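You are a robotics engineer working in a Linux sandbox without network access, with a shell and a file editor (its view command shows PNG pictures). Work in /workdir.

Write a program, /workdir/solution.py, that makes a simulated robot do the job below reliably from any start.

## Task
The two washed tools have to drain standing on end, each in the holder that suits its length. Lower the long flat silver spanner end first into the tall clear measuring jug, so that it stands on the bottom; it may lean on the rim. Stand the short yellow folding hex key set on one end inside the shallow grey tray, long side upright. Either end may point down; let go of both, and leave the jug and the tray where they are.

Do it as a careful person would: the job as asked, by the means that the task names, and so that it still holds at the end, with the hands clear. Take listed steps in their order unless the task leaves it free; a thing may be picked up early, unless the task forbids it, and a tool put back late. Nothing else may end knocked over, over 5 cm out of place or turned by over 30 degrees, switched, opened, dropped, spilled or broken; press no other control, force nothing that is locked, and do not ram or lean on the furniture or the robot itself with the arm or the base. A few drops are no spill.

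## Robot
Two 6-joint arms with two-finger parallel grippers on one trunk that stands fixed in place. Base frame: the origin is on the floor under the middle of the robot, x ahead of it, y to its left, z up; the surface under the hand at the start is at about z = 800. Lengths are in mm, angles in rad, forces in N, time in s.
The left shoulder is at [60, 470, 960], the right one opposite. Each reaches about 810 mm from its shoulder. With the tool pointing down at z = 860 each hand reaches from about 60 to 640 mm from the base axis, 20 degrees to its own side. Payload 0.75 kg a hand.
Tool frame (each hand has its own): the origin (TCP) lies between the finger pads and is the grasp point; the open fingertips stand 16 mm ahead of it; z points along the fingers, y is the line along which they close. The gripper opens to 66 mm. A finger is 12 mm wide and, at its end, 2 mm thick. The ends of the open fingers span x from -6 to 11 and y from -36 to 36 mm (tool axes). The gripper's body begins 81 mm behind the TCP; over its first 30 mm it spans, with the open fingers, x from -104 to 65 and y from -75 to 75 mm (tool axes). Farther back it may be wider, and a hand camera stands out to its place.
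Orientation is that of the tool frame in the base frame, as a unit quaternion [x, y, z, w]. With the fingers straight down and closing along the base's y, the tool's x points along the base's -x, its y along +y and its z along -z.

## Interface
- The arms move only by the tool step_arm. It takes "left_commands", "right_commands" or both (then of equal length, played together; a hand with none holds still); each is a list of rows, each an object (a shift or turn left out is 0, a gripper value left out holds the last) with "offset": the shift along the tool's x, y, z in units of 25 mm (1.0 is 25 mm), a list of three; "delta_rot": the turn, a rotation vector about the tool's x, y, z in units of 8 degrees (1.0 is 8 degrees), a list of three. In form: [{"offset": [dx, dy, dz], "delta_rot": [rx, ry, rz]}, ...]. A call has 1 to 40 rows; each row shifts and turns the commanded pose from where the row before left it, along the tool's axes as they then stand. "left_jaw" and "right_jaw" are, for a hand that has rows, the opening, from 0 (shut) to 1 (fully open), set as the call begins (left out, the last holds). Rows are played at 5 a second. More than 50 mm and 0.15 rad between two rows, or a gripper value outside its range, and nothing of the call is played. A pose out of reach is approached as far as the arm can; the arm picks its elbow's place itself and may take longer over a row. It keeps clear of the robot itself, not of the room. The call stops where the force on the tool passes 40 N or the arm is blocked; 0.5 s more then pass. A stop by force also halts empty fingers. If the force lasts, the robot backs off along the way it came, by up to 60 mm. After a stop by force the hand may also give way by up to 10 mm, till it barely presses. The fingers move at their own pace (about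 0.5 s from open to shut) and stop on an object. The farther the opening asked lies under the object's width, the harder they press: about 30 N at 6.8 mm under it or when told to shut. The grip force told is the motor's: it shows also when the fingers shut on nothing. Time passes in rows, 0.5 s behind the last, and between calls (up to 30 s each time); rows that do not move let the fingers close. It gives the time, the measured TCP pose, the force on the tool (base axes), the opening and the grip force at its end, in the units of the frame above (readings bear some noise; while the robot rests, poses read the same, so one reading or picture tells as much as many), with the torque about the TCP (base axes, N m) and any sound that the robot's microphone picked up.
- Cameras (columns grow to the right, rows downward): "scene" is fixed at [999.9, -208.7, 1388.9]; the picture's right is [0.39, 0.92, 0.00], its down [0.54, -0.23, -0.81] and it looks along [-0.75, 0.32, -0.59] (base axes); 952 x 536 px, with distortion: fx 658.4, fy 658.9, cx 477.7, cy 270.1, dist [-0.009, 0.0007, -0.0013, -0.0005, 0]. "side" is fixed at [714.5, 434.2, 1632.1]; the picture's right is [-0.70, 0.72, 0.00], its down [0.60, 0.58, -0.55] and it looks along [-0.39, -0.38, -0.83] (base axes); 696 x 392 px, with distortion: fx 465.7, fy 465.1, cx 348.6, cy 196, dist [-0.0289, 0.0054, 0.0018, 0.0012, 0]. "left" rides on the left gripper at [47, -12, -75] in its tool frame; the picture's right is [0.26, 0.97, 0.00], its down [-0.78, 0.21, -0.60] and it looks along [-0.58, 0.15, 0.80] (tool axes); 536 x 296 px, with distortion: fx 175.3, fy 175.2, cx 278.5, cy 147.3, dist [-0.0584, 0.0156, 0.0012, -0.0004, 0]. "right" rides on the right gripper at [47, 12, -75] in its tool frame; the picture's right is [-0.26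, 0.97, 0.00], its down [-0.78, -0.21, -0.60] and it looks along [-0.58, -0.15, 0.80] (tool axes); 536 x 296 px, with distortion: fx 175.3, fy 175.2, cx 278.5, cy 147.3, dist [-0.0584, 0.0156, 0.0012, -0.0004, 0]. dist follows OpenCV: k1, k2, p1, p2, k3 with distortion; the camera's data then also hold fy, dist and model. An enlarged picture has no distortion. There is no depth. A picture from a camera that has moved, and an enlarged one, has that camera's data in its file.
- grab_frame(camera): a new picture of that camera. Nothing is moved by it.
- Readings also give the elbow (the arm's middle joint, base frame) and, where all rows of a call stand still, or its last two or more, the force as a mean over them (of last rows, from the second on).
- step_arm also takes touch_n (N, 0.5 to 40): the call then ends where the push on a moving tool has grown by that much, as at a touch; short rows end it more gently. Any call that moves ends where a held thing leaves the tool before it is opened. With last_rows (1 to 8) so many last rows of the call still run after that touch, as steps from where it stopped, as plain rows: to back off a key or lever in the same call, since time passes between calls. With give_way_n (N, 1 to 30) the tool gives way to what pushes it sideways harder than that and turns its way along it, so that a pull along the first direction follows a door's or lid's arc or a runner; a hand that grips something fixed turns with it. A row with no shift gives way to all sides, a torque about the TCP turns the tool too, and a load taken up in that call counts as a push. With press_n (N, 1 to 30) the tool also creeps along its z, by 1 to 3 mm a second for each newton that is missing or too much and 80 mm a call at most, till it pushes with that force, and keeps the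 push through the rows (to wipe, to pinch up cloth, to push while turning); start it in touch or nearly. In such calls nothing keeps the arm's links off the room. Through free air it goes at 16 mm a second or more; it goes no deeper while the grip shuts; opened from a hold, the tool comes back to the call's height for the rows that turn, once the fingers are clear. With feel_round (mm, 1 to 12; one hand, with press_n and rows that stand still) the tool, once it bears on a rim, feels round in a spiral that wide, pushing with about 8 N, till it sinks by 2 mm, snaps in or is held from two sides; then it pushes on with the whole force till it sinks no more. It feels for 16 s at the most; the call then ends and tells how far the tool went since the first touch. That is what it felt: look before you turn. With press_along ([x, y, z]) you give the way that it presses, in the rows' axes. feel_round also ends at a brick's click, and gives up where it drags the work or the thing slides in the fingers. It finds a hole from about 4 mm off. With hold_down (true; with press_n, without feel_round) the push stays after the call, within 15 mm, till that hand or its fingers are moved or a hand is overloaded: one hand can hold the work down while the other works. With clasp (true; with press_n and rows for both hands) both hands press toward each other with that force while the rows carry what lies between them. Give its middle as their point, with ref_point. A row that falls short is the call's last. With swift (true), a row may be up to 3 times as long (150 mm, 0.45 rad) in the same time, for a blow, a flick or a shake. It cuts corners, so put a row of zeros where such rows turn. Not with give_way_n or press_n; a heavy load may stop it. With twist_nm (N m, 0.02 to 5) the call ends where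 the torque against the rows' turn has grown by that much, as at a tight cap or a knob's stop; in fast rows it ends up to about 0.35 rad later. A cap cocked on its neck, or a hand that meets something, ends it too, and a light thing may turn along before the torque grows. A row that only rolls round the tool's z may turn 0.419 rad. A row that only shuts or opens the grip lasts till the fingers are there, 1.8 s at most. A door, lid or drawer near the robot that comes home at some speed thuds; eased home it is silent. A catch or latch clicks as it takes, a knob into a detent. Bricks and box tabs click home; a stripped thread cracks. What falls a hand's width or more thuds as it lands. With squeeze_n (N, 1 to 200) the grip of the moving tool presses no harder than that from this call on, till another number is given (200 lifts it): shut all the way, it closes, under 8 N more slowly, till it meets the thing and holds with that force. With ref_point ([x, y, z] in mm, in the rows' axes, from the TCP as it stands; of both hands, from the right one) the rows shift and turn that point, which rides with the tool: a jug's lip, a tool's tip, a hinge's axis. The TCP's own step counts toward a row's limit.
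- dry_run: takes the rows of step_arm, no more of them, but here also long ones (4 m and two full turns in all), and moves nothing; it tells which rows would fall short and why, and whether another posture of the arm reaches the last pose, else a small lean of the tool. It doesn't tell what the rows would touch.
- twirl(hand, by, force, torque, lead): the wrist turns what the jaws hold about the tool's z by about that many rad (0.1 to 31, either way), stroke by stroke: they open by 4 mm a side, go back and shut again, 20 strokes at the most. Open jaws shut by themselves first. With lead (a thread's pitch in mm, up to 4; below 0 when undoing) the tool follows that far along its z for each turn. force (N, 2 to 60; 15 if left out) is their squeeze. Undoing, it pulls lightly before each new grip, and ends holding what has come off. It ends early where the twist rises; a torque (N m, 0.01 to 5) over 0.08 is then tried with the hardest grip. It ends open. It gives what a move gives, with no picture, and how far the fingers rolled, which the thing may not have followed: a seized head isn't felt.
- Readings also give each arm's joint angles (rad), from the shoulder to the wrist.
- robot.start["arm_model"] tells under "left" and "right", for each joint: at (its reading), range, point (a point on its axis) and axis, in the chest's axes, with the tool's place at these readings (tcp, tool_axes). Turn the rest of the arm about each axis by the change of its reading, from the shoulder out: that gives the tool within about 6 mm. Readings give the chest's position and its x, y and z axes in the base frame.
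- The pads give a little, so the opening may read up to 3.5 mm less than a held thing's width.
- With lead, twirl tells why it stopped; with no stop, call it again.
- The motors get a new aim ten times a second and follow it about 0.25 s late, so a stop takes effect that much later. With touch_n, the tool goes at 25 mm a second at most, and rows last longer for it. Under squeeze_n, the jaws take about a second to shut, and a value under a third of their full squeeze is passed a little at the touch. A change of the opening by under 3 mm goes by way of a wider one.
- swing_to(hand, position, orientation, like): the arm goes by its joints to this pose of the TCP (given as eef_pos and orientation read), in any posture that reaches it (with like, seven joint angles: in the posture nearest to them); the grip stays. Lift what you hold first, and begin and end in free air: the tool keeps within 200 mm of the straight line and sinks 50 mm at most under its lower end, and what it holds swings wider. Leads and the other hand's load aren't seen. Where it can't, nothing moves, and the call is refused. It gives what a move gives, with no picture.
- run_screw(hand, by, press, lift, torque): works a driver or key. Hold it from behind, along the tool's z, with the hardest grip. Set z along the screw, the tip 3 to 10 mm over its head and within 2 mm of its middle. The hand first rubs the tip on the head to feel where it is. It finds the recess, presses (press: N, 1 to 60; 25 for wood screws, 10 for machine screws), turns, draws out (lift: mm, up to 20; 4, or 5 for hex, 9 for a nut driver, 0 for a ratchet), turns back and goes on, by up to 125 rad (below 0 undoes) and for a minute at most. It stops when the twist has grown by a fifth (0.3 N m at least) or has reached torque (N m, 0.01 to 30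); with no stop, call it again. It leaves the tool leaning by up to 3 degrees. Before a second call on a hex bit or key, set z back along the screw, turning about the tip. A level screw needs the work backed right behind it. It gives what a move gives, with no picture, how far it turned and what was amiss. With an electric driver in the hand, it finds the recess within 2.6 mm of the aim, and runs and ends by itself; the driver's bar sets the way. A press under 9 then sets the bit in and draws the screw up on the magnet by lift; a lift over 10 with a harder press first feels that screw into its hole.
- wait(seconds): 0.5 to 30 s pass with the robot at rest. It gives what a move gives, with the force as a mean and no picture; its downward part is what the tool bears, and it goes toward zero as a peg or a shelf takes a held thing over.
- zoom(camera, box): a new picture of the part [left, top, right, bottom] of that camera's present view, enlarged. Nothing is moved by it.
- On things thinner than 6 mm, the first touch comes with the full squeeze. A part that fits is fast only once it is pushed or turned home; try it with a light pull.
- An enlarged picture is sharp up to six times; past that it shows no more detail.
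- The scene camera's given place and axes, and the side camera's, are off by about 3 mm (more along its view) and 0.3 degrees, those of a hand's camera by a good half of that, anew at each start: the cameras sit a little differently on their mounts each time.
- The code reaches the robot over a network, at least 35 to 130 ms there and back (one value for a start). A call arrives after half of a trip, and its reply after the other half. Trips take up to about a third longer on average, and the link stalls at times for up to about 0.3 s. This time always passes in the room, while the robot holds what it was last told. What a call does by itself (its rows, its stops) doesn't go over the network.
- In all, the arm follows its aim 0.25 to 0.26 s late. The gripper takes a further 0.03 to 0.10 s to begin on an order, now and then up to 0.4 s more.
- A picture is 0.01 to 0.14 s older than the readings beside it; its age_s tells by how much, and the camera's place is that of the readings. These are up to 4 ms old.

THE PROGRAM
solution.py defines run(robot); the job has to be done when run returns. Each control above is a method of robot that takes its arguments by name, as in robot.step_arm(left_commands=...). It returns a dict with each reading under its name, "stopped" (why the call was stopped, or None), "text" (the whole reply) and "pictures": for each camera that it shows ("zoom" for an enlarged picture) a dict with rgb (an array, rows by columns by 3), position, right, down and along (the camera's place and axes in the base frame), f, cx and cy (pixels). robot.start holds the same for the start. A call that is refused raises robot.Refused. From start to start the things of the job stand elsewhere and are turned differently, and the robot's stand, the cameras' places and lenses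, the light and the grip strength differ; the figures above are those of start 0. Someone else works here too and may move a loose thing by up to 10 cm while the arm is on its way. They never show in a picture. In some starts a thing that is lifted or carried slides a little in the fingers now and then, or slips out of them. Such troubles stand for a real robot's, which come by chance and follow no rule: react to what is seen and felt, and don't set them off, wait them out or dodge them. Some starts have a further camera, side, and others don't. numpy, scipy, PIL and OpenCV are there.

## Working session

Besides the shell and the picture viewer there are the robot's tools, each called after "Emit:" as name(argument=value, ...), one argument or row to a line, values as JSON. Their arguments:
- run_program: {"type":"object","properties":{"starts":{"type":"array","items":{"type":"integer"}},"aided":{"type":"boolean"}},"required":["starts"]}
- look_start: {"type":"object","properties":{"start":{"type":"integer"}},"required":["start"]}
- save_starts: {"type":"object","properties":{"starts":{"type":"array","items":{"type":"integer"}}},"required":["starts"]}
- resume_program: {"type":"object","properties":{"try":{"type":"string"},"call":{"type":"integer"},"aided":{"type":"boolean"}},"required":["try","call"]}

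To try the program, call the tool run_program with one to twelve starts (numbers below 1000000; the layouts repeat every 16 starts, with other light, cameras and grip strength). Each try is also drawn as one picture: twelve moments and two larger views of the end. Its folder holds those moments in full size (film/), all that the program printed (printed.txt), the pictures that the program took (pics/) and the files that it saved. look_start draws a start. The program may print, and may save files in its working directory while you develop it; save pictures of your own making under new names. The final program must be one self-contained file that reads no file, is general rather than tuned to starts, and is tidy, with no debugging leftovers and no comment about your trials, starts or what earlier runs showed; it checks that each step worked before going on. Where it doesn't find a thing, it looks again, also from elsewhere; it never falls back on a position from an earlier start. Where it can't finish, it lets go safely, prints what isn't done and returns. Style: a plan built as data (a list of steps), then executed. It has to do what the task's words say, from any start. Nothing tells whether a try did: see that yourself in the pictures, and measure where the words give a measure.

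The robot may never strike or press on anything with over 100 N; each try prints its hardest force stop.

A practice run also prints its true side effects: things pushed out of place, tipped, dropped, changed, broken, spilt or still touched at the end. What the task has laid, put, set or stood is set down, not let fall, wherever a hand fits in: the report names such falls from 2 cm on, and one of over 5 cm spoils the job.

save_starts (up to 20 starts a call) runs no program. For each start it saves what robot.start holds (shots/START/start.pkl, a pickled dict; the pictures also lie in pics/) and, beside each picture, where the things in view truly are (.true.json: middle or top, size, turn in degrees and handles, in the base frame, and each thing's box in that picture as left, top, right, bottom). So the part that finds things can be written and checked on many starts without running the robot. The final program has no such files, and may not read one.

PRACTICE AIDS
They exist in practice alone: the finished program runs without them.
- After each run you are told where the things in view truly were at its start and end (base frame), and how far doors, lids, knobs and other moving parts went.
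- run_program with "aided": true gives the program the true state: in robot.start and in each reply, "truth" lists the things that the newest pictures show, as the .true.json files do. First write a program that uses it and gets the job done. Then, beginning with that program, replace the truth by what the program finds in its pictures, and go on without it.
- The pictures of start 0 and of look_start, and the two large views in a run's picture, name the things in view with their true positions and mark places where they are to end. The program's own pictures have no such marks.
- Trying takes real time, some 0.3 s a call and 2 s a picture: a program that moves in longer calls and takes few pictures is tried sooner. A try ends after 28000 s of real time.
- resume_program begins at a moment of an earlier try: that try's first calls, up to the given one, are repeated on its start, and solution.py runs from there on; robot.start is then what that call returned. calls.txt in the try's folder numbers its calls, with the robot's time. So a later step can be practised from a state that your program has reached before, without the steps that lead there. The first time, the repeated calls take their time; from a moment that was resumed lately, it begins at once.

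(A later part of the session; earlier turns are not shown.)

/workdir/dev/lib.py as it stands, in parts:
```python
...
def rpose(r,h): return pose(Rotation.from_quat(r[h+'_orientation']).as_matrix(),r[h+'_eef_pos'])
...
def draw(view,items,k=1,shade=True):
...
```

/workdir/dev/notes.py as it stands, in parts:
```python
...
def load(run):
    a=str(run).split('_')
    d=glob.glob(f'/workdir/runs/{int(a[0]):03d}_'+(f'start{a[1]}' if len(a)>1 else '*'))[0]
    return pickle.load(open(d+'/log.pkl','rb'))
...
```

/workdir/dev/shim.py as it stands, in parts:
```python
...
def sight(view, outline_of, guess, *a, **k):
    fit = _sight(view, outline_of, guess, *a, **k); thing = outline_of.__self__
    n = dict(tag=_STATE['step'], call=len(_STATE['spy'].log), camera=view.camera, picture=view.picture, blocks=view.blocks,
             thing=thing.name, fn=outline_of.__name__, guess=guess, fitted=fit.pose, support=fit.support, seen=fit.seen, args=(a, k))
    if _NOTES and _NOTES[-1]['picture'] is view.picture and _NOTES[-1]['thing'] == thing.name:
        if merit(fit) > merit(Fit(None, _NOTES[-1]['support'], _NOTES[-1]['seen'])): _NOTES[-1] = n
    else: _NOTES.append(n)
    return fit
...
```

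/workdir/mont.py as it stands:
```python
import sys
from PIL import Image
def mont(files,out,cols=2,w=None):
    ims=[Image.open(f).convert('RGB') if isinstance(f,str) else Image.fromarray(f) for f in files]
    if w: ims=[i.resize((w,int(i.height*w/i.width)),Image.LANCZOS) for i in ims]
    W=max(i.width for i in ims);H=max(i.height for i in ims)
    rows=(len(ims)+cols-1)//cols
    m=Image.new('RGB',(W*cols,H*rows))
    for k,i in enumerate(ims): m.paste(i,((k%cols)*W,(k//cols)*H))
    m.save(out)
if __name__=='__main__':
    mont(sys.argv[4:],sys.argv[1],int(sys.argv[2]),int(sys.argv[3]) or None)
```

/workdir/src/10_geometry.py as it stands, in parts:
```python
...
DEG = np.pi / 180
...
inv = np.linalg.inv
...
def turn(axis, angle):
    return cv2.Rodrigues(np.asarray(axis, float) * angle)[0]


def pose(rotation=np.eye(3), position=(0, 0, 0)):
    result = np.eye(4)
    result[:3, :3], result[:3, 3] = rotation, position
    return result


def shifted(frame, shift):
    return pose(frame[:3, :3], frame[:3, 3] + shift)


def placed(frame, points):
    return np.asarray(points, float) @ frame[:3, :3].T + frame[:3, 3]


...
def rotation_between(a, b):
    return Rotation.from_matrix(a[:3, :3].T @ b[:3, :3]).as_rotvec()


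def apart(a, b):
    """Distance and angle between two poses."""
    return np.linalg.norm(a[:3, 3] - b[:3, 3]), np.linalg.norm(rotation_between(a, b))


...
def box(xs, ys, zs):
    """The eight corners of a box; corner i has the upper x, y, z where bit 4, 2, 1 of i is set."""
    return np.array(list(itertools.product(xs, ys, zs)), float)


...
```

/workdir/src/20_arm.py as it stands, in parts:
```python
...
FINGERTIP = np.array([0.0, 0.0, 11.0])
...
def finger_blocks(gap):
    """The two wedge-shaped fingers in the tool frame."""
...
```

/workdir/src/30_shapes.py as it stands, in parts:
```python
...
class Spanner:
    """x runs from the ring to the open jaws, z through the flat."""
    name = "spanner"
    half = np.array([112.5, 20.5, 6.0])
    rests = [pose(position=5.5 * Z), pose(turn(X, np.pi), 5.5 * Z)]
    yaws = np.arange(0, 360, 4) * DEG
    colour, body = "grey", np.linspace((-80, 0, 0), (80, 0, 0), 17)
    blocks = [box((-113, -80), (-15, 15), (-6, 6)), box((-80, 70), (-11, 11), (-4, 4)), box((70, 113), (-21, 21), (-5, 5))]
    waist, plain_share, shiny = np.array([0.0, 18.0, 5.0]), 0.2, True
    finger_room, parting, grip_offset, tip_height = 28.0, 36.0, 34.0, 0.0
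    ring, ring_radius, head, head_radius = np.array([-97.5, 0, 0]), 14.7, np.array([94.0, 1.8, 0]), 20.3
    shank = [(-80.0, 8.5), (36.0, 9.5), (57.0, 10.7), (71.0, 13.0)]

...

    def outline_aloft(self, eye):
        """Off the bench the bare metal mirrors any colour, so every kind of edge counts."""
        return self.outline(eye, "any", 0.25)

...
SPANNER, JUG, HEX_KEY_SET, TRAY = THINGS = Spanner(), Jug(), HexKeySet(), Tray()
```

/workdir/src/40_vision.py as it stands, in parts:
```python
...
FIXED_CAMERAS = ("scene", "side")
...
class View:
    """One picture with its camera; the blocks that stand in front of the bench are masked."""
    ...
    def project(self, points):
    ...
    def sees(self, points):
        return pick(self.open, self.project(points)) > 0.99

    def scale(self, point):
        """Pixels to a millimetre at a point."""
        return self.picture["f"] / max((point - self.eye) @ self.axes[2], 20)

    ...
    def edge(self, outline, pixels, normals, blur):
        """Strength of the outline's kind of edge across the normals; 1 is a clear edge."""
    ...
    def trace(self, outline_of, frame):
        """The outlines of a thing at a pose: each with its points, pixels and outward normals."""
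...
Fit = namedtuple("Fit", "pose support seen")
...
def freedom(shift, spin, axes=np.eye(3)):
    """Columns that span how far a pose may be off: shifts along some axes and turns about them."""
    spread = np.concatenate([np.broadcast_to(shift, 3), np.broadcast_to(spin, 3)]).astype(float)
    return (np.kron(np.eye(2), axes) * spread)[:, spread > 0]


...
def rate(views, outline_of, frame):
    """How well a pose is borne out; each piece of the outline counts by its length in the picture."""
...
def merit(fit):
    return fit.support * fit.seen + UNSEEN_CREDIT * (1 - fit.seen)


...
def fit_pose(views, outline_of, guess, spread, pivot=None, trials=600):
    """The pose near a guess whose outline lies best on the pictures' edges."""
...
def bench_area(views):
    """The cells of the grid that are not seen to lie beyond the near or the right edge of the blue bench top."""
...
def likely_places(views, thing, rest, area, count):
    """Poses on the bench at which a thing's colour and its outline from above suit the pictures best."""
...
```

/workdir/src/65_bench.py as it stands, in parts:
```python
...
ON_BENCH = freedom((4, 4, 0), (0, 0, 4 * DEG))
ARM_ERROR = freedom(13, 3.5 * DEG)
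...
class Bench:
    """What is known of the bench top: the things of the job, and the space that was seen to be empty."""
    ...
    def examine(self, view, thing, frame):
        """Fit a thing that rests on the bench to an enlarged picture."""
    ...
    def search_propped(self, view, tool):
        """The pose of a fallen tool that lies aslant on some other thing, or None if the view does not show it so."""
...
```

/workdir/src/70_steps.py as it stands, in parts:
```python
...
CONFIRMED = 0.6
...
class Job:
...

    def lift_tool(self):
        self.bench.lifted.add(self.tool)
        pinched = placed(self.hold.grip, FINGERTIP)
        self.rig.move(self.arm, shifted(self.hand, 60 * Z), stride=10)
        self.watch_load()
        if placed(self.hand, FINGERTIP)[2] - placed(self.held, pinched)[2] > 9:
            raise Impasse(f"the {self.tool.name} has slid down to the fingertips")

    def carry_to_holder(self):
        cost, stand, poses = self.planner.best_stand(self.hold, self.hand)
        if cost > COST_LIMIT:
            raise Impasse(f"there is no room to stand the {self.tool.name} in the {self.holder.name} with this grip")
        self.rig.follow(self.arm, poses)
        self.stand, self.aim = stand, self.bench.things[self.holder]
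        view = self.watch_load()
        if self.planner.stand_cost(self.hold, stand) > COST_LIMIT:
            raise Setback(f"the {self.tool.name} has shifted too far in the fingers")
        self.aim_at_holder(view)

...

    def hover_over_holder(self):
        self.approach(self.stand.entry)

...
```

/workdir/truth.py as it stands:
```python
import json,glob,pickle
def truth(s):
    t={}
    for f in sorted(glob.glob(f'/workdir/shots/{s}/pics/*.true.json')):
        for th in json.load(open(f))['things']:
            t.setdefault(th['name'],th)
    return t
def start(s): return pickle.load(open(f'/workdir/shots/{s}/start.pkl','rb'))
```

View /workdir/pics/a.png

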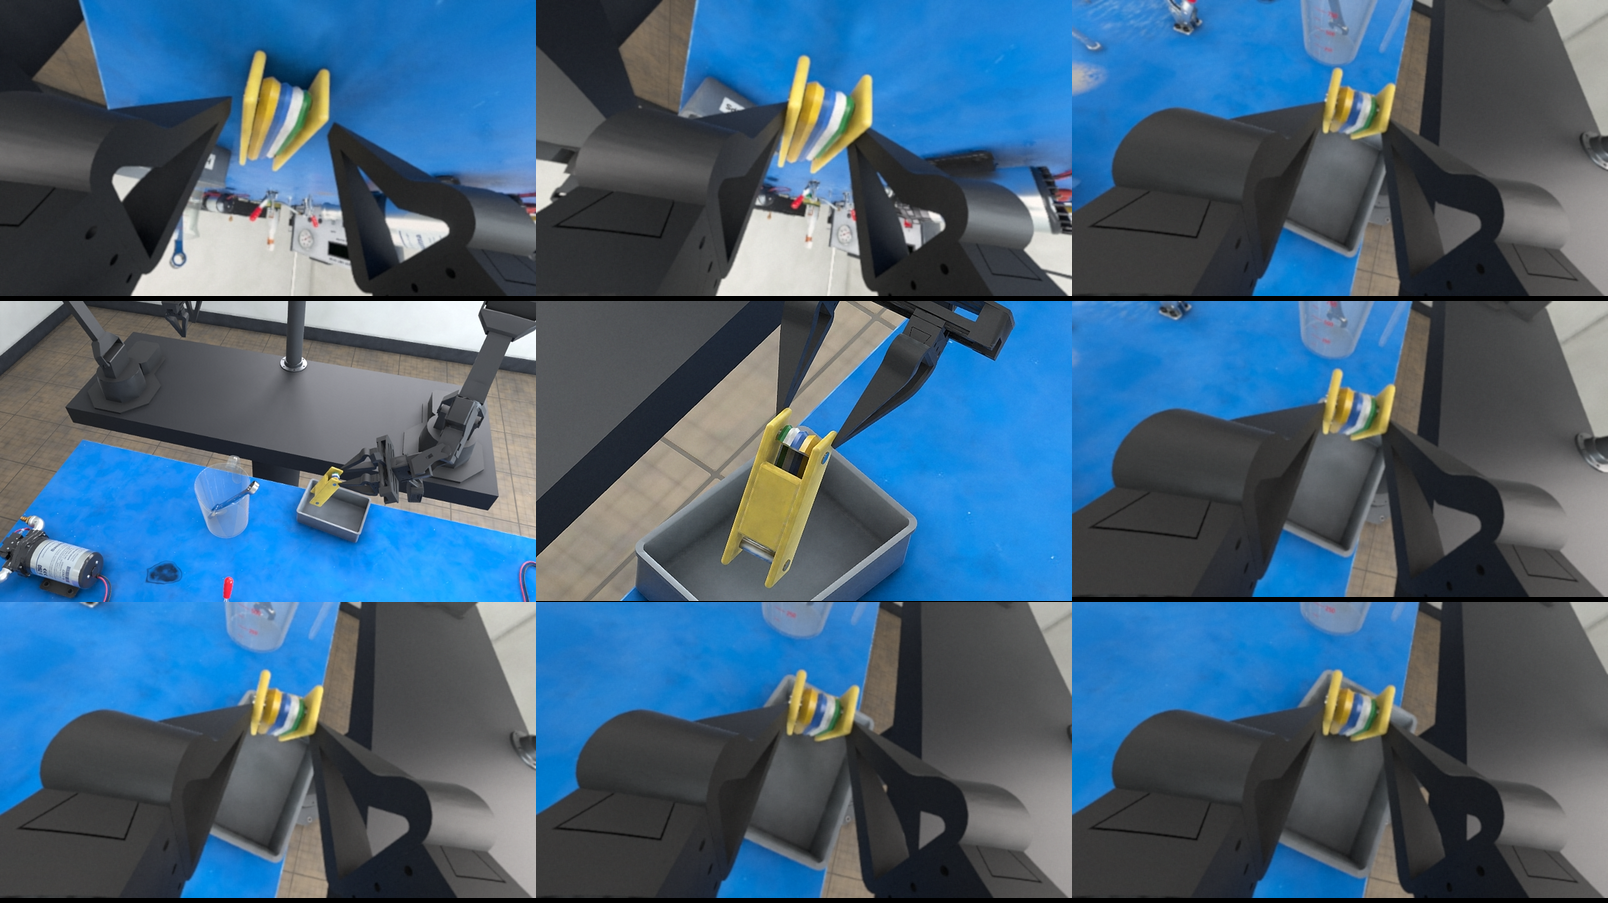

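```bash
cd /workdir/dev; cat notes.py; cat t24.py; cat /tmp/ed.py; ls /tmp/*.txt; ls ../runs | sed 's/_start.*//' | sort | uniq -c | tail -14; for r in ../runs/0{19,23,26,28}_*; do ls $r/log.pkl; done 2>&1 | wc -l
```

```text
from lib import *
import os,re
TH={t.name:t for t in (SPANNER,HEX_KEY_SET,TRAY,JUG)}
def load(run):
    a=str(run).split('_')
    d=glob.glob(f'/workdir/runs/{int(a[0]):03d}_'+(f'start{a[1]}' if len(a)>1 else '*'))[0]
    return pickle.load(open(d+'/log.pkl','rb'))
def tr(r): return {x['name']:x for x in r.get('truth',[])}
def nview(n): return View(n['camera'],n['picture'],n['blocks'])
def nimg(n,W=536,i=''):
    v=nview(n);fn=getattr(TH[n['thing']],n.get('fn','outline'));k=min(W/v.open.shape[1],W*.66/v.open.shape[0])
    im=draw(v,[(fn,n['guess'],(255,255,0)),(fn,n['fitted'],(255,0,255))],k,shade=True)
    im=np.pad(im,((0,max(0,int(W*.56)-im.shape[0])),(0,max(0,W-im.shape[1])),(0,0)))
    cv2.putText(im,f"{i} {n['tag']} {n['support']:.2f} {n['seen']:.2f}",(4,14),0,.5,(255,255,255),1);return im
def table(L):
    for i,n in enumerate(L['notes']):
        d=n['fitted'][:3,3]-n['guess'][:3,3]
        print(f"{i:2d} c{n['call']:3d} {n['tag']:22s} {n['camera']:5s} {n['thing'][:4]} {n['support']:.2f} {n['seen']:.2f} d{d.round(0)} r{np.degrees(n['guess'][:3,:3]@rotation_between(n['guess'],n['fitted'])).round(0)}")
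if __name__=='__main__':
    L=load(sys.argv[1]);N=L['notes']
    if len(sys.argv)==2: table(L);sys.exit()
    I=range(len(N)) if sys.argv[2]=='all' else [j for p in sys.argv[2].split(',') for j in (range(int(p.split('-')[0]),int(p.split('-')[1])+1) if '-' in p else [int(p)])]
    W=int(sys.argv[3]) if len(sys.argv)>3 else 480
    mont([nimg(N[i],W,i) for i in I],'/workdir/pics/a.png',max(1,1920//W))
from notes import *
# at touch-down: estimated foot in the holder's frame against the truth
for d in sorted(glob.glob('/workdir/runs/0*')):
    run=d.split('/')[-1].replace('start','')
    if int(run[:3])<int(sys.argv[1]): continue
    try: L=load(run)
    except Exception: continue
    for t in L['trace']:
        if t['step']==sys.argv[2]+':lower_into_holder' and t['hold']:
            s,grip,up=t['hold'];r=[q[2] for q in L['log'][:t['last']] if q[0]=='step_arm'][-1]
            name='hex key set' if sys.argv[2]=='hex' else 'spanner'; tool=TH[name]; hn='tray' if sys.argv[2]=='hex' else 'jug'
            x=[tr(q[2])[name] for q in L['log'][:t['last']] if name in tr(q[2])]
            if not x or hn not in t['things']: continue
            x=x[-1]
            H=rpose(r,s);held=H@inv(grip);fr=inv(t['aim'])@held
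            est=t['things'][hn]@fr
            foot=placed(fr,-tool.half[0]*up)
            n=[n for n in L['notes'] if n['thing']==hn and n['camera']==s and n['call']<=t['last']]
            print(run,int(run[4:])%16,s[0],'tilt',x.get('tilt'),'foot',foot.round(0),'true-read',(np.array(x['centre'])-held[:3,3]).round(0),'true-est',(np.array(x['centre'])-est[:3,3]).round(0),'seen',[round(m['seen'],2) for m in n[-5:]],t.get('setback','')[:10])
def sub(path,a,b):
    path='/workdir/src/'+path
    s=open(path).read(); assert s.count(a)==1,(path,s.count(a),a); open(path,'w').write(s.replace(a,b))
def between(path,a,b,new):
    path='/workdir/src/'+path
    s=open(path).read(); i=s.index(a); j=s.index(b,i); open(path,'w').write(s[:i]+new+s[j:])
/tmp/023_start102.txt
/tmp/023_start96.txt
      8 015
     10 016
      8 017
     10 018
      8 019
      1 020
      1 021
      1 022
     10 023
      1 024
      1 025
     10 026
     10 027
      1 028
29
```

```bash
cd /workdir; P=runs/027_start209/pics; ls $P/*.png | sed 's/.*\///' | sed -n 51,125p | tr '\n' ' '
```

```text
110_zoom.png 114_left.png 115_zoom.png 119_left.png 120_zoom.png 126_scene.png 127_side.png 128_zoom.png 129_zoom.png 130_scene.png 131_side.png 134_left.png 138_left.png 142_left.png 148_scene.png 149_side.png 150_zoom.png 151_zoom.png 152_scene.png 153_side.png 155_left.png 159_left.png 163_left.png 166_left.png 172_scene.png 173_side.png 174_zoom.png 175_zoom.png 176_scene.png 177_side.png 179_left.png 183_left.png 187_left.png 190_left.png 192_left.png 196_left.png 204_scene.png 205_side.png 206_zoom.png 207_zoom.png 208_scene.png 209_side.png 211_left.png 215_left.png 218_left.png 225_scene.png 226_side.png 227_zoom.png 228_zoom.png 229_scene.png 230_side.png 232_left.png 235_left.png 239_left.png 245_scene.png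 246_side.png 247_zoom.png 248_zoom.png 249_scene.png 250_side.png 252_left.png 255_left.png 259_left.png 265_scene.png 266_side.png 267_zoom.png 268_zoom.png 269_scene.png 270_side.png 272_left.png 275_left.png 279_left.png 
```

```bash
cd /workdir/dev; cat lib.py | head -50; cat > t30.py <<'E'
from notes import *
# in-hand fits: support, and how far the grip was found to have changed
import collections
S=collections.defaultdict(list)
for d in sorted(glob.glob('/workdir/runs/0*')):
    run=d.split('/')[-1].replace('start','')
    if int(run[:3])<int(sys.argv[1]): continue
    try: L=load(run)
    except Exception: continue
    for i,n in enumerate(L['notes']):
        if n['camera'] in('left','right') and n['fn'] in ('outline_aloft','outline') and n['tag'].split(':')[1] in('lift_tool','carry_to_holder','hover_over_holder','lower_into_holder') and n['thing'] in('spanner','hex key set'):
            dd,a=apart(n['guess'],n['fitted'])
            S[n['thing']].append((n['support'],n['seen'],dd,np.degrees(a),run,i,n['tag']))
for k,v in S.items():
    a=np.array([x[:4] for x in v]);print(k,len(v),'support pct',np.percentile(a[:,0],[0,1,5,25,50]).round(2),'seen',np.percentile(a[:,1],[0,5,50]).round(2))
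    for x in sorted(v)[:14]: print('  %.2f %.2f d%.0f r%.0f'%x[:4],*x[4:])
    print(' big moves');
    for x in sorted(v,key=lambda x:-x[3])[:8]: print('  %.2f %.2f d%.0f r%.0f'%x[:4],*x[4:])
E
python3 t30.py 15
```

```text
import glob,sys,pickle,time
sys.path[:0]=['/workdir','/workdir/dev']
from truth import truth,start
from mont import mont
for f in sorted(glob.glob('/workdir/src/*.py')): exec(compile(open(f).read(),f,'exec'))
np.set_printoptions(precision=2,suppress=True,linewidth=170)
def rpose(r,h): return pose(Rotation.from_quat(r[h+'_orientation']).as_matrix(),r[h+'_eef_pos'])
def rq(r,h): return np.delete(np.array(r[h+'_joint angles']),2)
def true_poses(t):
    o={}
    if 'spanner' in t: o[SPANNER]=pose(turn(Z,t['spanner']['yaw']*DEG),t['spanner']['centre'])
    if 'hex key set' in t: o[HEX_KEY_SET]=pose(turn(Z,t['hex key set']['yaw']*DEG),t['hex key set']['centre'])
    if 'clip tray' in t: o[TRAY]=pose(turn(Z,t['clip tray']['yaw']*DEG+np.pi/2),np.array(t['clip tray']['top'])-4*Z)
    if 'jug' in t: o[JUG]=pose(turn(Z,t['jug']['yaw']*DEG),np.array(t['jug']['top'])-4*Z)
    return o
def draw(view,items,k=1,shade=True):
    im=view.picture['rgb'].copy()
    if shade: im[view.open<.5]=im[view.open<.5]*.6+np.array([60,0,0])
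    im=cv2.resize(im,None,fx=k,fy=k,interpolation=cv2.INTER_CUBIC)
    for fn,T,col in items:
        for o,P,px,n in view.trace(fn,T):
            for u in px:
                if np.isfinite(u).all(): cv2.circle(im,tuple(int(a) for a in np.round(((u+.5)*k-.5)*8)),9,col,-1,cv2.LINE_AA,3)
    return im
def yaw_of(T): return np.degrees(np.arctan2(T[1,0],T[0,0]))
spanner 375 support pct [0.35 0.7  0.8  0.88 0.93] seen [0.41 0.46 0.62]
  0.35 0.55 d12 r6 018_70 7 spa:lift_tool
  0.47 0.49 d12 r12 018_75 7 spa:lift_tool
  0.67 0.77 d1 r0 026_129 16 spa:hover_over_holder
  0.68 0.84 d4 r1 018_75 14 spa:carry_to_holder
  0.71 0.77 d2 r1 026_126 8 spa:carry_to_holder
  0.72 0.58 d1 r1 018_76 13 spa:lower_into_holder
  0.73 0.78 d3 r1 019_82 22 spa:lower_into_holder
  0.74 0.59 d3 r0 018_76 10 spa:hover_over_holder
  0.75 0.57 d4 r6 018_76 8 spa:carry_to_holder
  0.76 0.81 d2 r1 019_82 16 spa:hover_over_holder
  0.76 0.80 d3 r1 023_106 8 spa:carry_to_holder
  0.77 0.81 d1 r0 026_129 22 spa:lower_into_holder
  0.78 0.81 d1 r0 018_75 19 spa:lower_into_holder
  0.79 0.82 d1 r0 026_129 20 spa:lower_into_holder
 big moves
  0.79 0.82 d10 r13 026_129 13 spa:carry_to_holder
  0.47 0.49 d12 r12 018_75 7 spa:lift_tool
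  0.94 0.59 d10 r10 019_85 8 spa:carry_to_holder
  0.96 0.61 d6 r7 023_107 8 spa:carry_to_holder
  0.95 0.80 d7 r6 016_36 13 spa:lower_into_holder
  0.75 0.57 d4 r6 018_76 8 spa:carry_to_holder
  0.93 0.55 d4 r6 023_102 17 spa:lower_into_holder
  0.35 0.55 d12 r6 018_70 7 spa:lift_tool
hex key set 401 support pct [0.46 0.58 0.62 0.72 0.81] seen [0.67 0.73 0.81]
  0.46 0.87 d2 r1 026_127 30 hex:lift_tool
  0.53 0.89 d1 r3 016_37 38 hex:lower_into_holder
  0.54 0.83 d1 r0 019_91 51 hex:lower_into_holder
  0.56 0.80 d1 r0 019_91 49 hex:lower_into_holder
  0.58 0.88 d13 r9 016_32 41 hex:lift_tool
  0.59 0.86 d1 r0 018_65 27 hex:carry_to_holder
  0.59 0.88 d3 r1 019_93 34 hex:carry_to_holder
  0.59 0.77 d1 r1 018_75 35 hex:hover_over_holder
  0.60 0.90 d1 r3 015_25 37 hex:lift_tool
  0.60 0.86 d5 r2 026_128 28 hex:lift_tool
  0.60 0.87 d2 r2 016_37 29 hex:carry_to_holder
  0.60 0.81 d1 r1 019_91 47 hex:lower_into_holder
  0.60 0.79 d5 r1 018_75 38 hex:lower_into_holder
  0.60 0.76 d0 r1 018_75 40 hex:lower_into_holder
 big moves
  0.91 0.83 d5 r11 026_126 26 hex:lift_tool
  0.89 0.74 d6 r10 017_62 26 hex:lift_tool
  0.85 0.73 d6 r9 018_67 30 hex:carry_to_holder
  0.58 0.88 d13 r9 016_32 41 hex:lift_tool
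  0.82 0.88 d4 r8 015_30 26 hex:lift_tool
  0.71 0.86 d3 r6 015_30 27 hex:carry_to_holder
  0.75 0.89 d5 r5 026_122 33 hex:carry_to_holder
  0.70 0.88 d6 r5 026_122 32 hex:lift_tool
```

```bash
cd /workdir; P=runs/027_start209/pics; python3 mont.py pics/a.png 4 450 $P/128_zoom.png $P/129_zoom.png $P/134_left.png $P/142_left.png $P/155_left.png $P/166_left.png $P/187_left.png $P/196_left.png $P/206_zoom.png $P/207_zoom.png $P/218_left.png $P/239_left.png
```

```text
(no output)
```

View /workdir/pics/a.png

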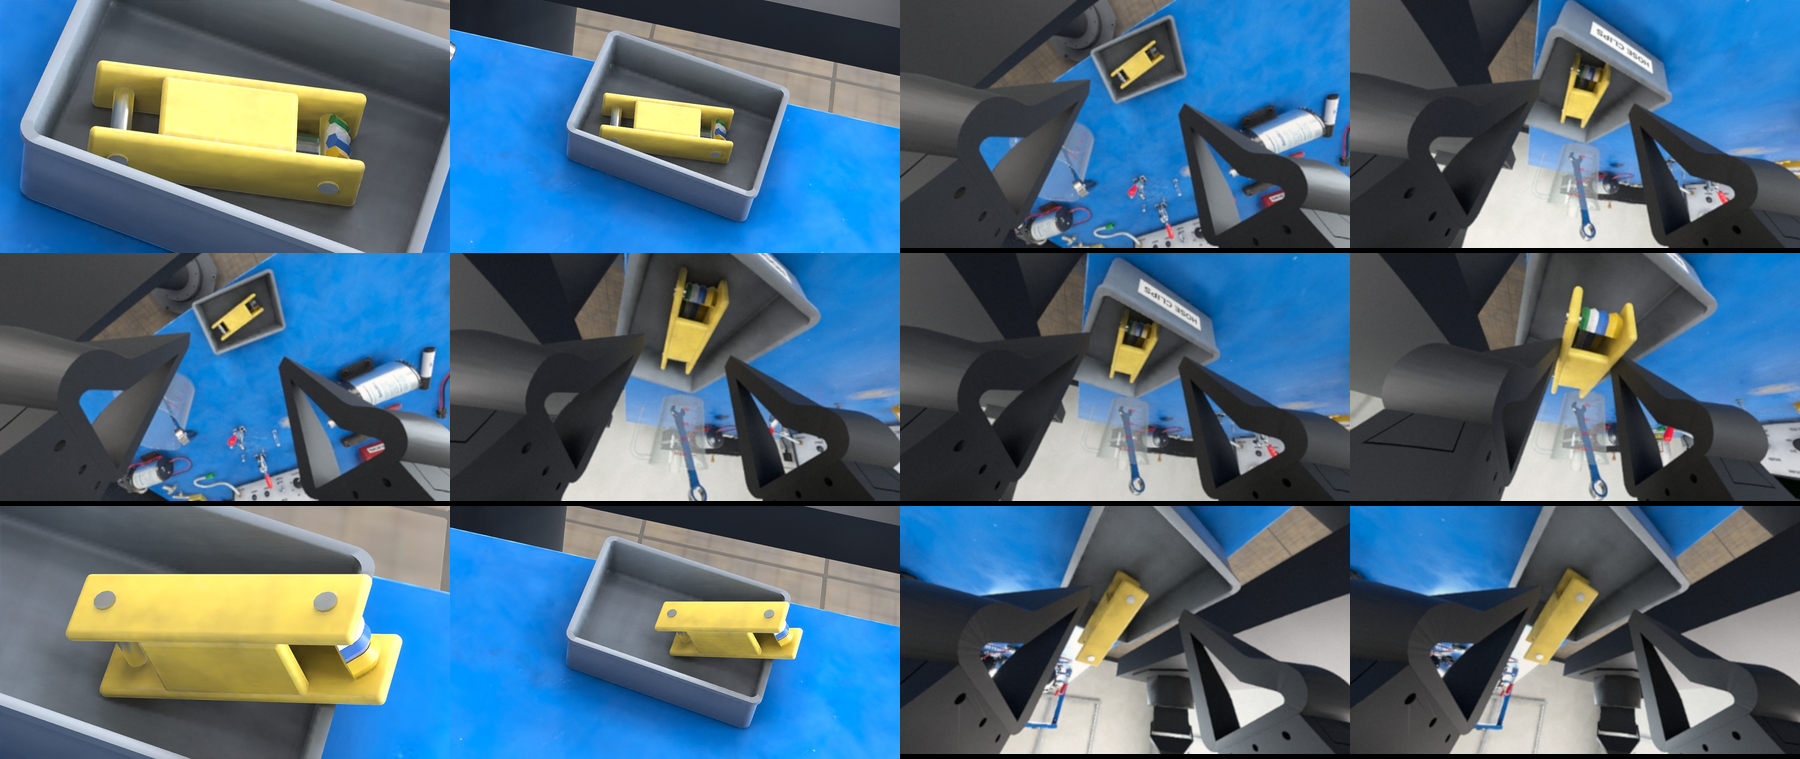

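```bash
cd /workdir/dev; cat > offl.py <<'E'
from notes import *
import json
from PIL import Image
def pic(run,name):
    d=glob.glob(f'/workdir/runs/{run}')[0]+'/pics/'+name
    p=json.load(open(d+'.json'));p['rgb']=np.array(Image.open(d+'.png').convert('RGB'));return p
def campose(p): return pose(np.array([p['right'],p['down'],p['along']]).T,p['position'])
_s=pickle.load(open(glob.glob('/workdir/runs/028_start209/log.pkl')[0],'rb'))['start']
MOUNT={s:inv(rpose(_s,s))@campose(_s['pictures'][s]) for s in('left','right')}
def handview(run,name,gap):
    p=pic(run,name);s=name.split('_')[1];H=campose(p)@inv(MOUNT[s])
    u,_,vt=np.linalg.svd(H[:3,:3]);H[:3,:3]=u@vt
    return View(s,p,placed(H,finger_blocks(gap))),H
def show(v,items,W=536,txt=''):
    k=min(W/v.open.shape[1],W*.66/v.open.shape[0]);im=draw(v,items,k)
    im=np.pad(im,((0,max(0,int(W*.56)-im.shape[0])),(0,max(0,W-im.shape[1])),(0,0)))
    cv2.putText(im,txt,(4,14),0,.5,(255,255,255),1);return im
E
cat > t31.py <<'E'
from offl import *
R='027_start209';T=HEX_KEY_SET;ims=[]
# in-hand sequence
v,H=handview(R,'069_left',60)
F=pose(turn(Z,-62*DEG),(356,390,814))
f=sight(v,T.outline,F,ARM_ERROR,H[:3,3]);print('lying',f.support);grip=inv(f.pose)@H
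for n in ('074_left','077_left','084_left','086_left','088_left','092_left'):
    v,H=handview(R,n,34);held=H@inv(grip)
    a=sight(v,T.outline,held,freedom((5,2,4),np.array([1.5,5,1.5])*DEG,H[:3,:3]),placed(H,FINGERTIP))
    b=sight(v,T.outline,held,freedom((10,2,10),np.array([2,14,2])*DEG,H[:3,:3]),placed(H,FINGERTIP))
    for k,f in(('narrow',a),('wide',b)):
        g=inv(f.pose)@H
        print(n,k,round(f.support,2),round(f.seen,2),'tip in tool',placed(g,FINGERTIP).round(0),'rot',np.degrees(rotation_between(grip,g)).round(0),'tilt',np.degrees(np.arccos(abs(f.pose[2,0]))).round(0))
    ims.append(show(v,[(T.outline,a.pose,(255,0,0)),(T.outline,b.pose,(255,0,255))],800,n))
    if a.support>CONFIRMED: grip=inv(a.pose)@H
mont(ims[:4],'/workdir/pics/a.png',2)
E
python3 t31.py
```

```text
lying 0.9050903612950545
074_left narrow 0.92 0.82 tip in tool [-23.  -1.   4.] rot [ 0.  0. -1.] tilt 88.0
074_left wide 0.92 0.82 tip in tool [-23.  -1.   4.] rot [-0.  0. -1.] tilt 88.0
077_left narrow 0.29 0.87 tip in tool [-20.  -2.  15.] rot [ -0. -17.  -0.] tilt 18.0
077_left wide 0.7 0.91 tip in tool [-44.  -2.  14.] rot [  0. -19.   0.] tilt 20.0
084_left narrow 0.4 0.85 tip in tool [-16.  -2.  15.] rot [ -1. -17.  -1.] tilt 16.0
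084_left wide 0.66 0.91 tip in tool [-43.  -2.  14.] rot [  0. -20.   0.] tilt 19.0
086_left narrow 0.37 0.89 tip in tool [-14.  -2.  14.] rot [ -0. -17.  -0.] tilt 17.0
086_left wide 0.38 0.87 tip in tool [-35.  -1.   9.] rot [-0.  9.  0.] tilt 9.0
088_left narrow 0.27 0.75 tip in tool [-20.  -1.  14.] rot [ -1. -17.  -1.] tilt 16.0
088_left wide 0.79 0.9 tip in tool [-45.  -1.  14.] rot [  1. -19.  -0.] tilt 19.0
092_left narrow 0.31 0.87 tip in tool [-26.  -2.   0.] rot [ 0. -1. -0.] tilt 1.0
092_left wide 0.75 0.85 tip in tool [-44.  -1.  14.] rot [  0. -19.  -0.] tilt 19.0
```

View /workdir/pics/a.png

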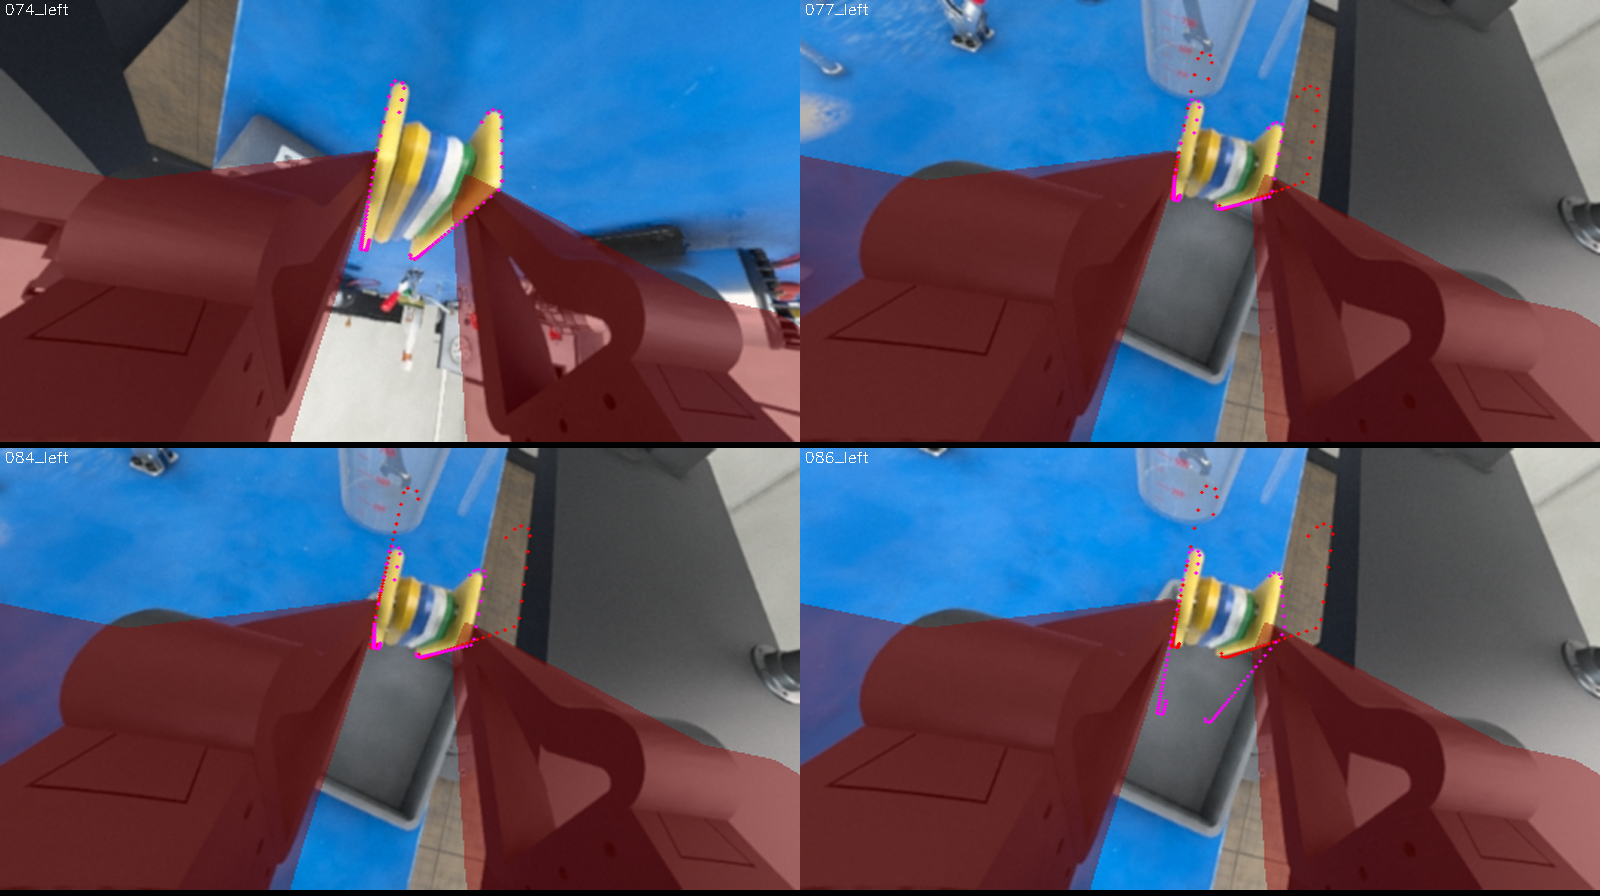

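```bash
cd /workdir/dev; cat > t32.py <<'E'
from offl import *
R='027_start209';T=HEX_KEY_SET;ims=[]
def strengths(v,fn,F,k=2.2,crop=170):
    im=cv2.resize(v.picture['rgb'],None,fx=k,fy=k,interpolation=cv2.INTER_CUBIC)
    reach=np.linspace(-1,1,5)[:,None,None]*max(1,.7*v.scale(F[:3,3]))
    for o,P,px,n in v.trace(fn,F):
        s=np.clip(v.edge(o,px+reach*n,n,1.0).max(0),0,1)
        for u,a,ok in zip(px,s,v.sees(P)):
            if np.isfinite(u).all(): cv2.circle(im,tuple(int(b) for b in np.round(((u+.5)*k-.5)*8)),14,(int(255*(1-a)),int(255*a),0) if ok else (90,90,255),-1,cv2.LINE_AA,3)
    c=(v.project(F[:3,3])*k).astype(int);im=np.pad(im,((crop,crop),(crop,crop),(0,0)))
    return im[c[1]:c[1]+2*crop,c[0]:c[0]+2*crop].copy()
if __name__=='__main__':
  for zs,hs,F0 in(('128_zoom',('142_left','163_left','166_left','187_left','190_left'),pose(turn(Z,65*DEG),(320,225,818))),('206_zoom',('218_left','239_left','259_left','279_left'),pose(turn(Z,82*DEG)@turn(Y,-25*DEG)@turn(X,90*DEG),(326,266,846)))):
    v=View('scene',pic(R,zs))
    f=max((sight(v,T.outline,F0@pose(turn(Z,a*DEG)if zs=='128_zoom' else np.eye(3)),freedom((8,8,1),np.array([1,1,8] if zs=='128_zoom' else [5,5,5])*DEG)) for a in(-20,0,20)),key=merit);print(zs,f.support,f.pose[:3,3],f.pose[:3,0])
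    for n in hs:
        v,H=handview(R,n,60 if n in('166_left','190_left') else 66)
        a=sight(v,T.outline,f.pose,ARM_ERROR,H[:3,3])
        b=max((sight(v,T.outline,shifted(f.pose,d),freedom(10,6*DEG),trials=3000) for d in box((-12,12),(-12,12),(0,))),key=merit)
        print(n,[(round(x.support,2),round(x.seen,2),(x.pose[:3,3]-f.pose[:3,3]).round(0),round(np.degrees(apart(x.pose,f.pose)[1]))) for x in(a,b)])
        ims+=[strengths(v,T.outline,x.pose,3,160) for x in(a,b)]
  mont(ims,'/workdir/pics/a.png',6)
E
python3 t32.py
```

```text
128_zoom 0.6466894136626506 [319.99 211.81 818.15] [-0.12  0.99  0.  ]
142_left [(np.float64(0.58), np.float64(1.0), array([-2.,  3.,  7.]), 3), (np.float64(0.74), np.float64(1.0), array([-2., -1.,  4.]), 5)]
163_left [(np.float64(0.68), np.float64(1.0), array([-3.,  2.,  7.]), 3), (np.float64(0.71), np.float64(1.0), array([-2.,  2.,  6.]), 5)]
166_left [(np.float64(0.73), np.float64(1.0), array([-2.,  1.,  5.]), 2), (np.float64(0.75), np.float64(1.0), array([-2.,  0.,  5.]), 3)]
187_left [(np.float64(0.68), np.float64(1.0), array([-2.,  1.,  7.]), 4), (np.float64(0.69), np.float64(1.0), array([-2.,  2.,  7.]), 5)]
190_left [(np.float64(0.75), np.float64(1.0), array([-2.,  1.,  5.]), 3), (np.float64(0.76), np.float64(1.0), array([-2.,  0.,  4.]), 4)]
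206_zoom 0.9131389303289749 [326.43 265.79 842.9 ] [0.12 0.85 0.51]
218_left [(np.float64(0.73), np.float64(1.0), array([-1., -5.,  0.]), 4), (np.float64(0.77), np.float64(1.0), array([-2., -3., -1.]), 8)]
239_left [(np.float64(0.74), np.float64(1.0), array([-2., -3., -1.]), 1), (np.float64(0.77), np.float64(1.0), array([-2., -3., -1.]), 8)]
259_left [(np.float64(0.73), np.float64(1.0), array([-2., -3., -1.]), 1), (np.float64(0.76), np.float64(1.0), array([-2., -4., -1.]), 7)]
279_left [(np.float64(0.74), np.float64(1.0), array([-2., -3., -1.]), 2), (np.float64(0.78), np.float64(1.0), array([-2., -3., -1.]), 7)]
```

View /workdir/pics/a.png

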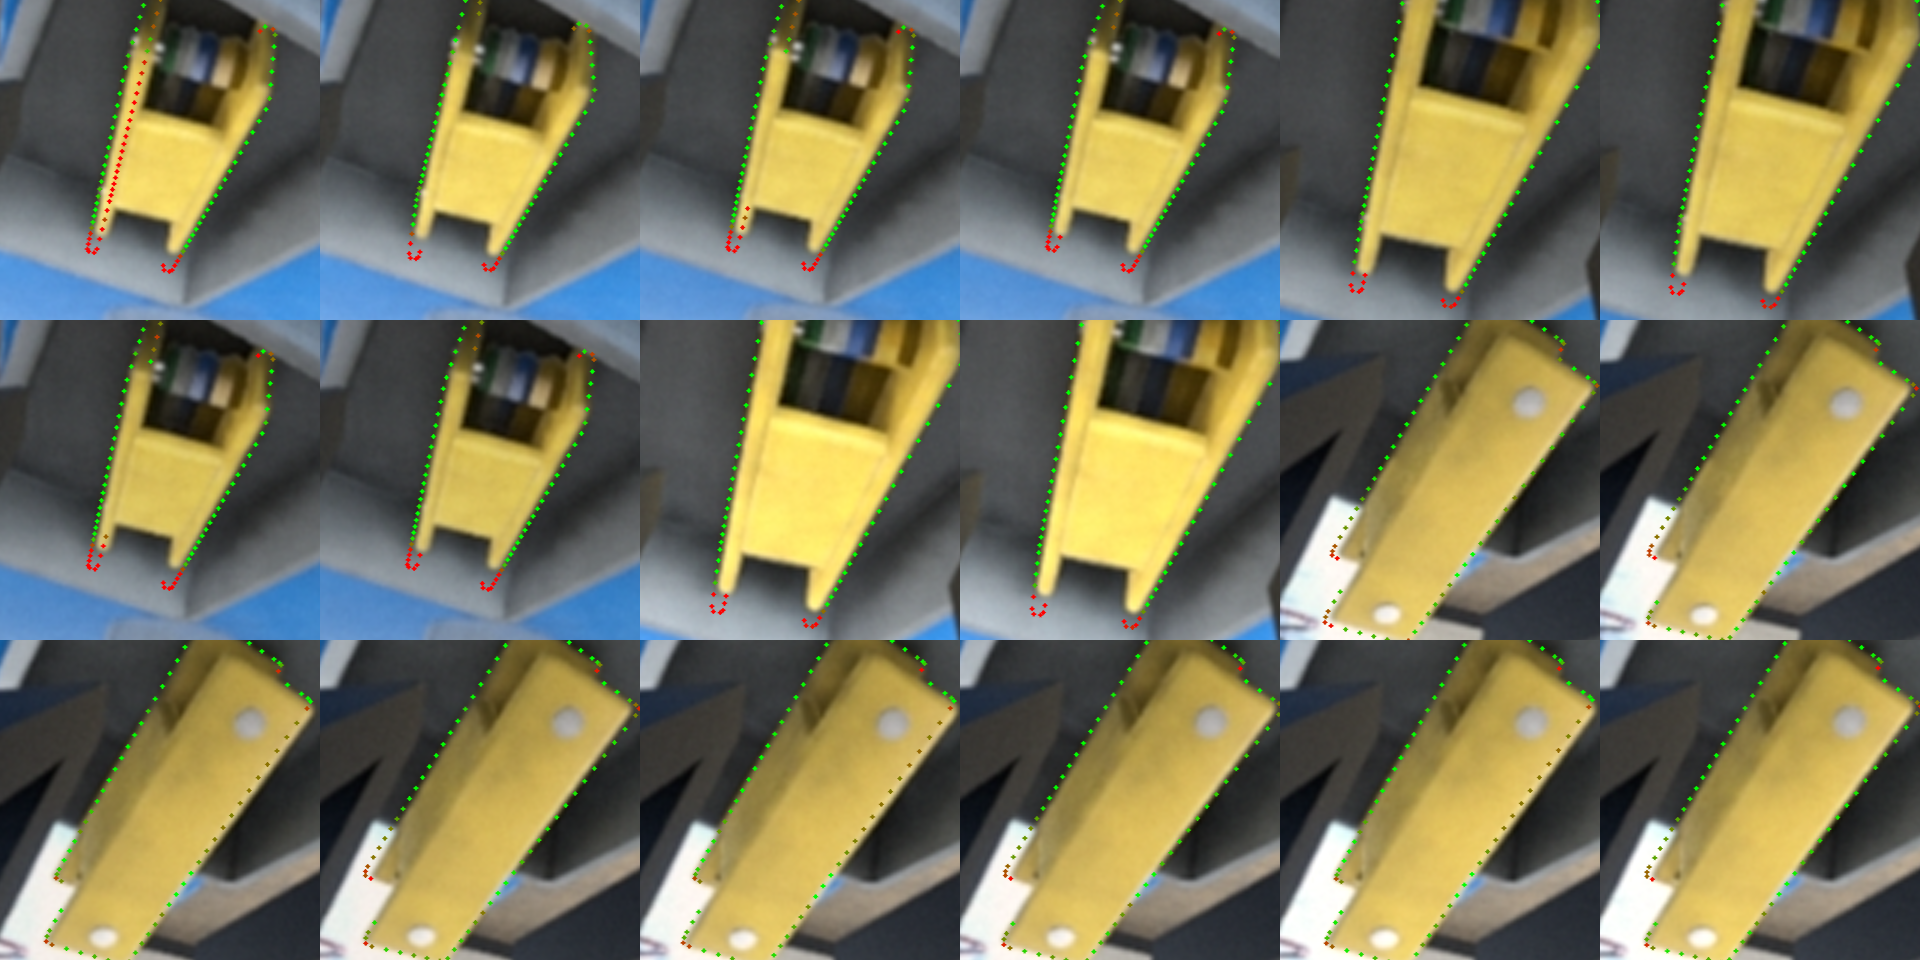

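```bash
cd /workdir/dev; cat > t33.py <<'E'
from offl import *
R='027_start209';T=HEX_KEY_SET
class FakeRig:
    def __init__(s,z): s.z=z
    def close_up(s,view,points,margin): return s.z
for sc,zs in(('126_scene','128_zoom'),('204_scene','206_zoom'),('225_scene','227_zoom')):
    v=View('scene',pic(R,sc));z=View('scene',pic(R,zs))
    b=Bench(FakeRig(z));b.area=bench_area([v])
    places=[p for rest in T.rests for p in likely_places([v],T,rest,b.area,6)]
    fits=sorted([fit_pose([v],T.outline,p,ON_BENCH,trials=200) for p in places],key=merit,reverse=True)[:4]
    for f in fits[:2]:
        e=b.examine(v,T,f.pose);print(sc,'level',round(merit(f),2),round(merit(e),2),e.pose[:3,3].round(0),e.pose[:3,0])
    t=time.time();p=b.search_propped(v,T)
    if p is not None: print('  propped',round(merit(rate([z],T.outline,p)),2),p[:3,3].round(0),p[:3,0],round(time.time()-t,1),'s')
E
python3 t33.py
cat > t34.py <<'E'
from offl import *
# merit of accepted level fits of the hex key set in the fixed cameras
v=[]
for d in sorted(glob.glob('/workdir/runs/0*')):
    run=d.split('/')[-1].replace('start','')
    if int(run[:3])<16: continue
    try: L=load(run)
    except Exception: continue
    for i,n in enumerate(L['notes']):
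        if n['thing']=='hex key set' and n['tag'].endswith('survey') and n['camera'] in FIXED_CAMERAS:
            m=merit(Fit(None,n['support'],n['seen']))
            if m>.55: v.append((round(m,2),round(n['seen'],2),run,i))
print(len(v),np.percentile([x[0] for x in v],[5,10,25,50]));print(sorted(v)[:14])
E
python3 t34.py | sed 's/np.float64//g'
```

```text
126_scene level 0.78 0.65 [317. 212. 814.] [-0.12  0.99  0.  ]
126_scene level 0.7 0.65 [317. 212. 814.] [-0.12  0.99  0.  ]
  propped 0.65 [318. 212. 816.] [ 0.12 -0.99  0.  ] 3.0 s
204_scene level 0.78 0.68 [306. 269. 814.] [-0.26  0.97  0.  ]
204_scene level 0.76 0.65 [306. 269. 814.] [-0.27  0.96  0.  ]
  propped 0.91 [326. 266. 843.] [0.12 0.86 0.5 ] 3.0 s
225_scene level 0.78 0.64 [306. 269. 814.] [-0.27  0.96  0.  ]
225_scene level 0.77 0.64 [306. 269. 814.] [-0.27  0.96  0.  ]
  propped 0.93 [326. 266. 842.] [0.12 0.86 0.5 ] 2.3 s
155 [0.67 0.8  0.88 0.98]
[((0.55), (1.0), '017_56', 2), ((0.55), (1.0), '017_56', 3), ((0.55), (1.0), '017_56', 23), ((0.55), (1.0), '017_56', 24), ((0.62), (1.0), '024_102', 9), ((0.62), (1.0), '026_123', 2), ((0.62), (1.0), '026_123', 25), ((0.67), (0.53), '016_32', 26), ((0.67), (0.53), '016_32', 31), ((0.67), (0.53), '016_32', 36), ((0.7), (1.0), '017_61', 21), ((0.71), (1.0), '024_102', 10), ((0.72), (1.0), '018_70', 2), ((0.72), (1.0), '018_70', 29)]
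```

```bash
cd /workdir; ls runs/027_start207/pics/*left.png runs/027_start214/pics/*left.png | sed 's/runs.027_start//;s/.pics//' | tr '\n' ' '; python3 mont.py pics/a.png 5 380 $(ls runs/027_start207/pics/*left.png | sed -n 2,6p) $(ls runs/027_start214/pics/*left.png | sed -n 2,11p)
```

```text
207/000_left.png 207/013_left.png 207/016_left.png 207/021_left.png 207/026_left.png 207/030_left.png 207/035_left.png 207/039_left.png 207/042_left.png 207/048_left.png 207/061_left.png 207/071_left.png 207/074_left.png 207/077_left.png 207/091_left.png 207/094_left.png 207/097_left.png 207/102_left.png 207/106_left.png 207/112_left.png 207/114_left.png 207/116_left.png 207/122_left.png 214/000_left.png 214/063_left.png 214/066_left.png 214/070_left.png 214/087_left.png 214/090_left.png 214/093_left.png 214/107_left.png 214/110_left.png 214/113_left.png 214/118_left.png 214/122_left.png 214/128_left.png 214/130_left.png 214/132_left.png 214/138_left.png 
```

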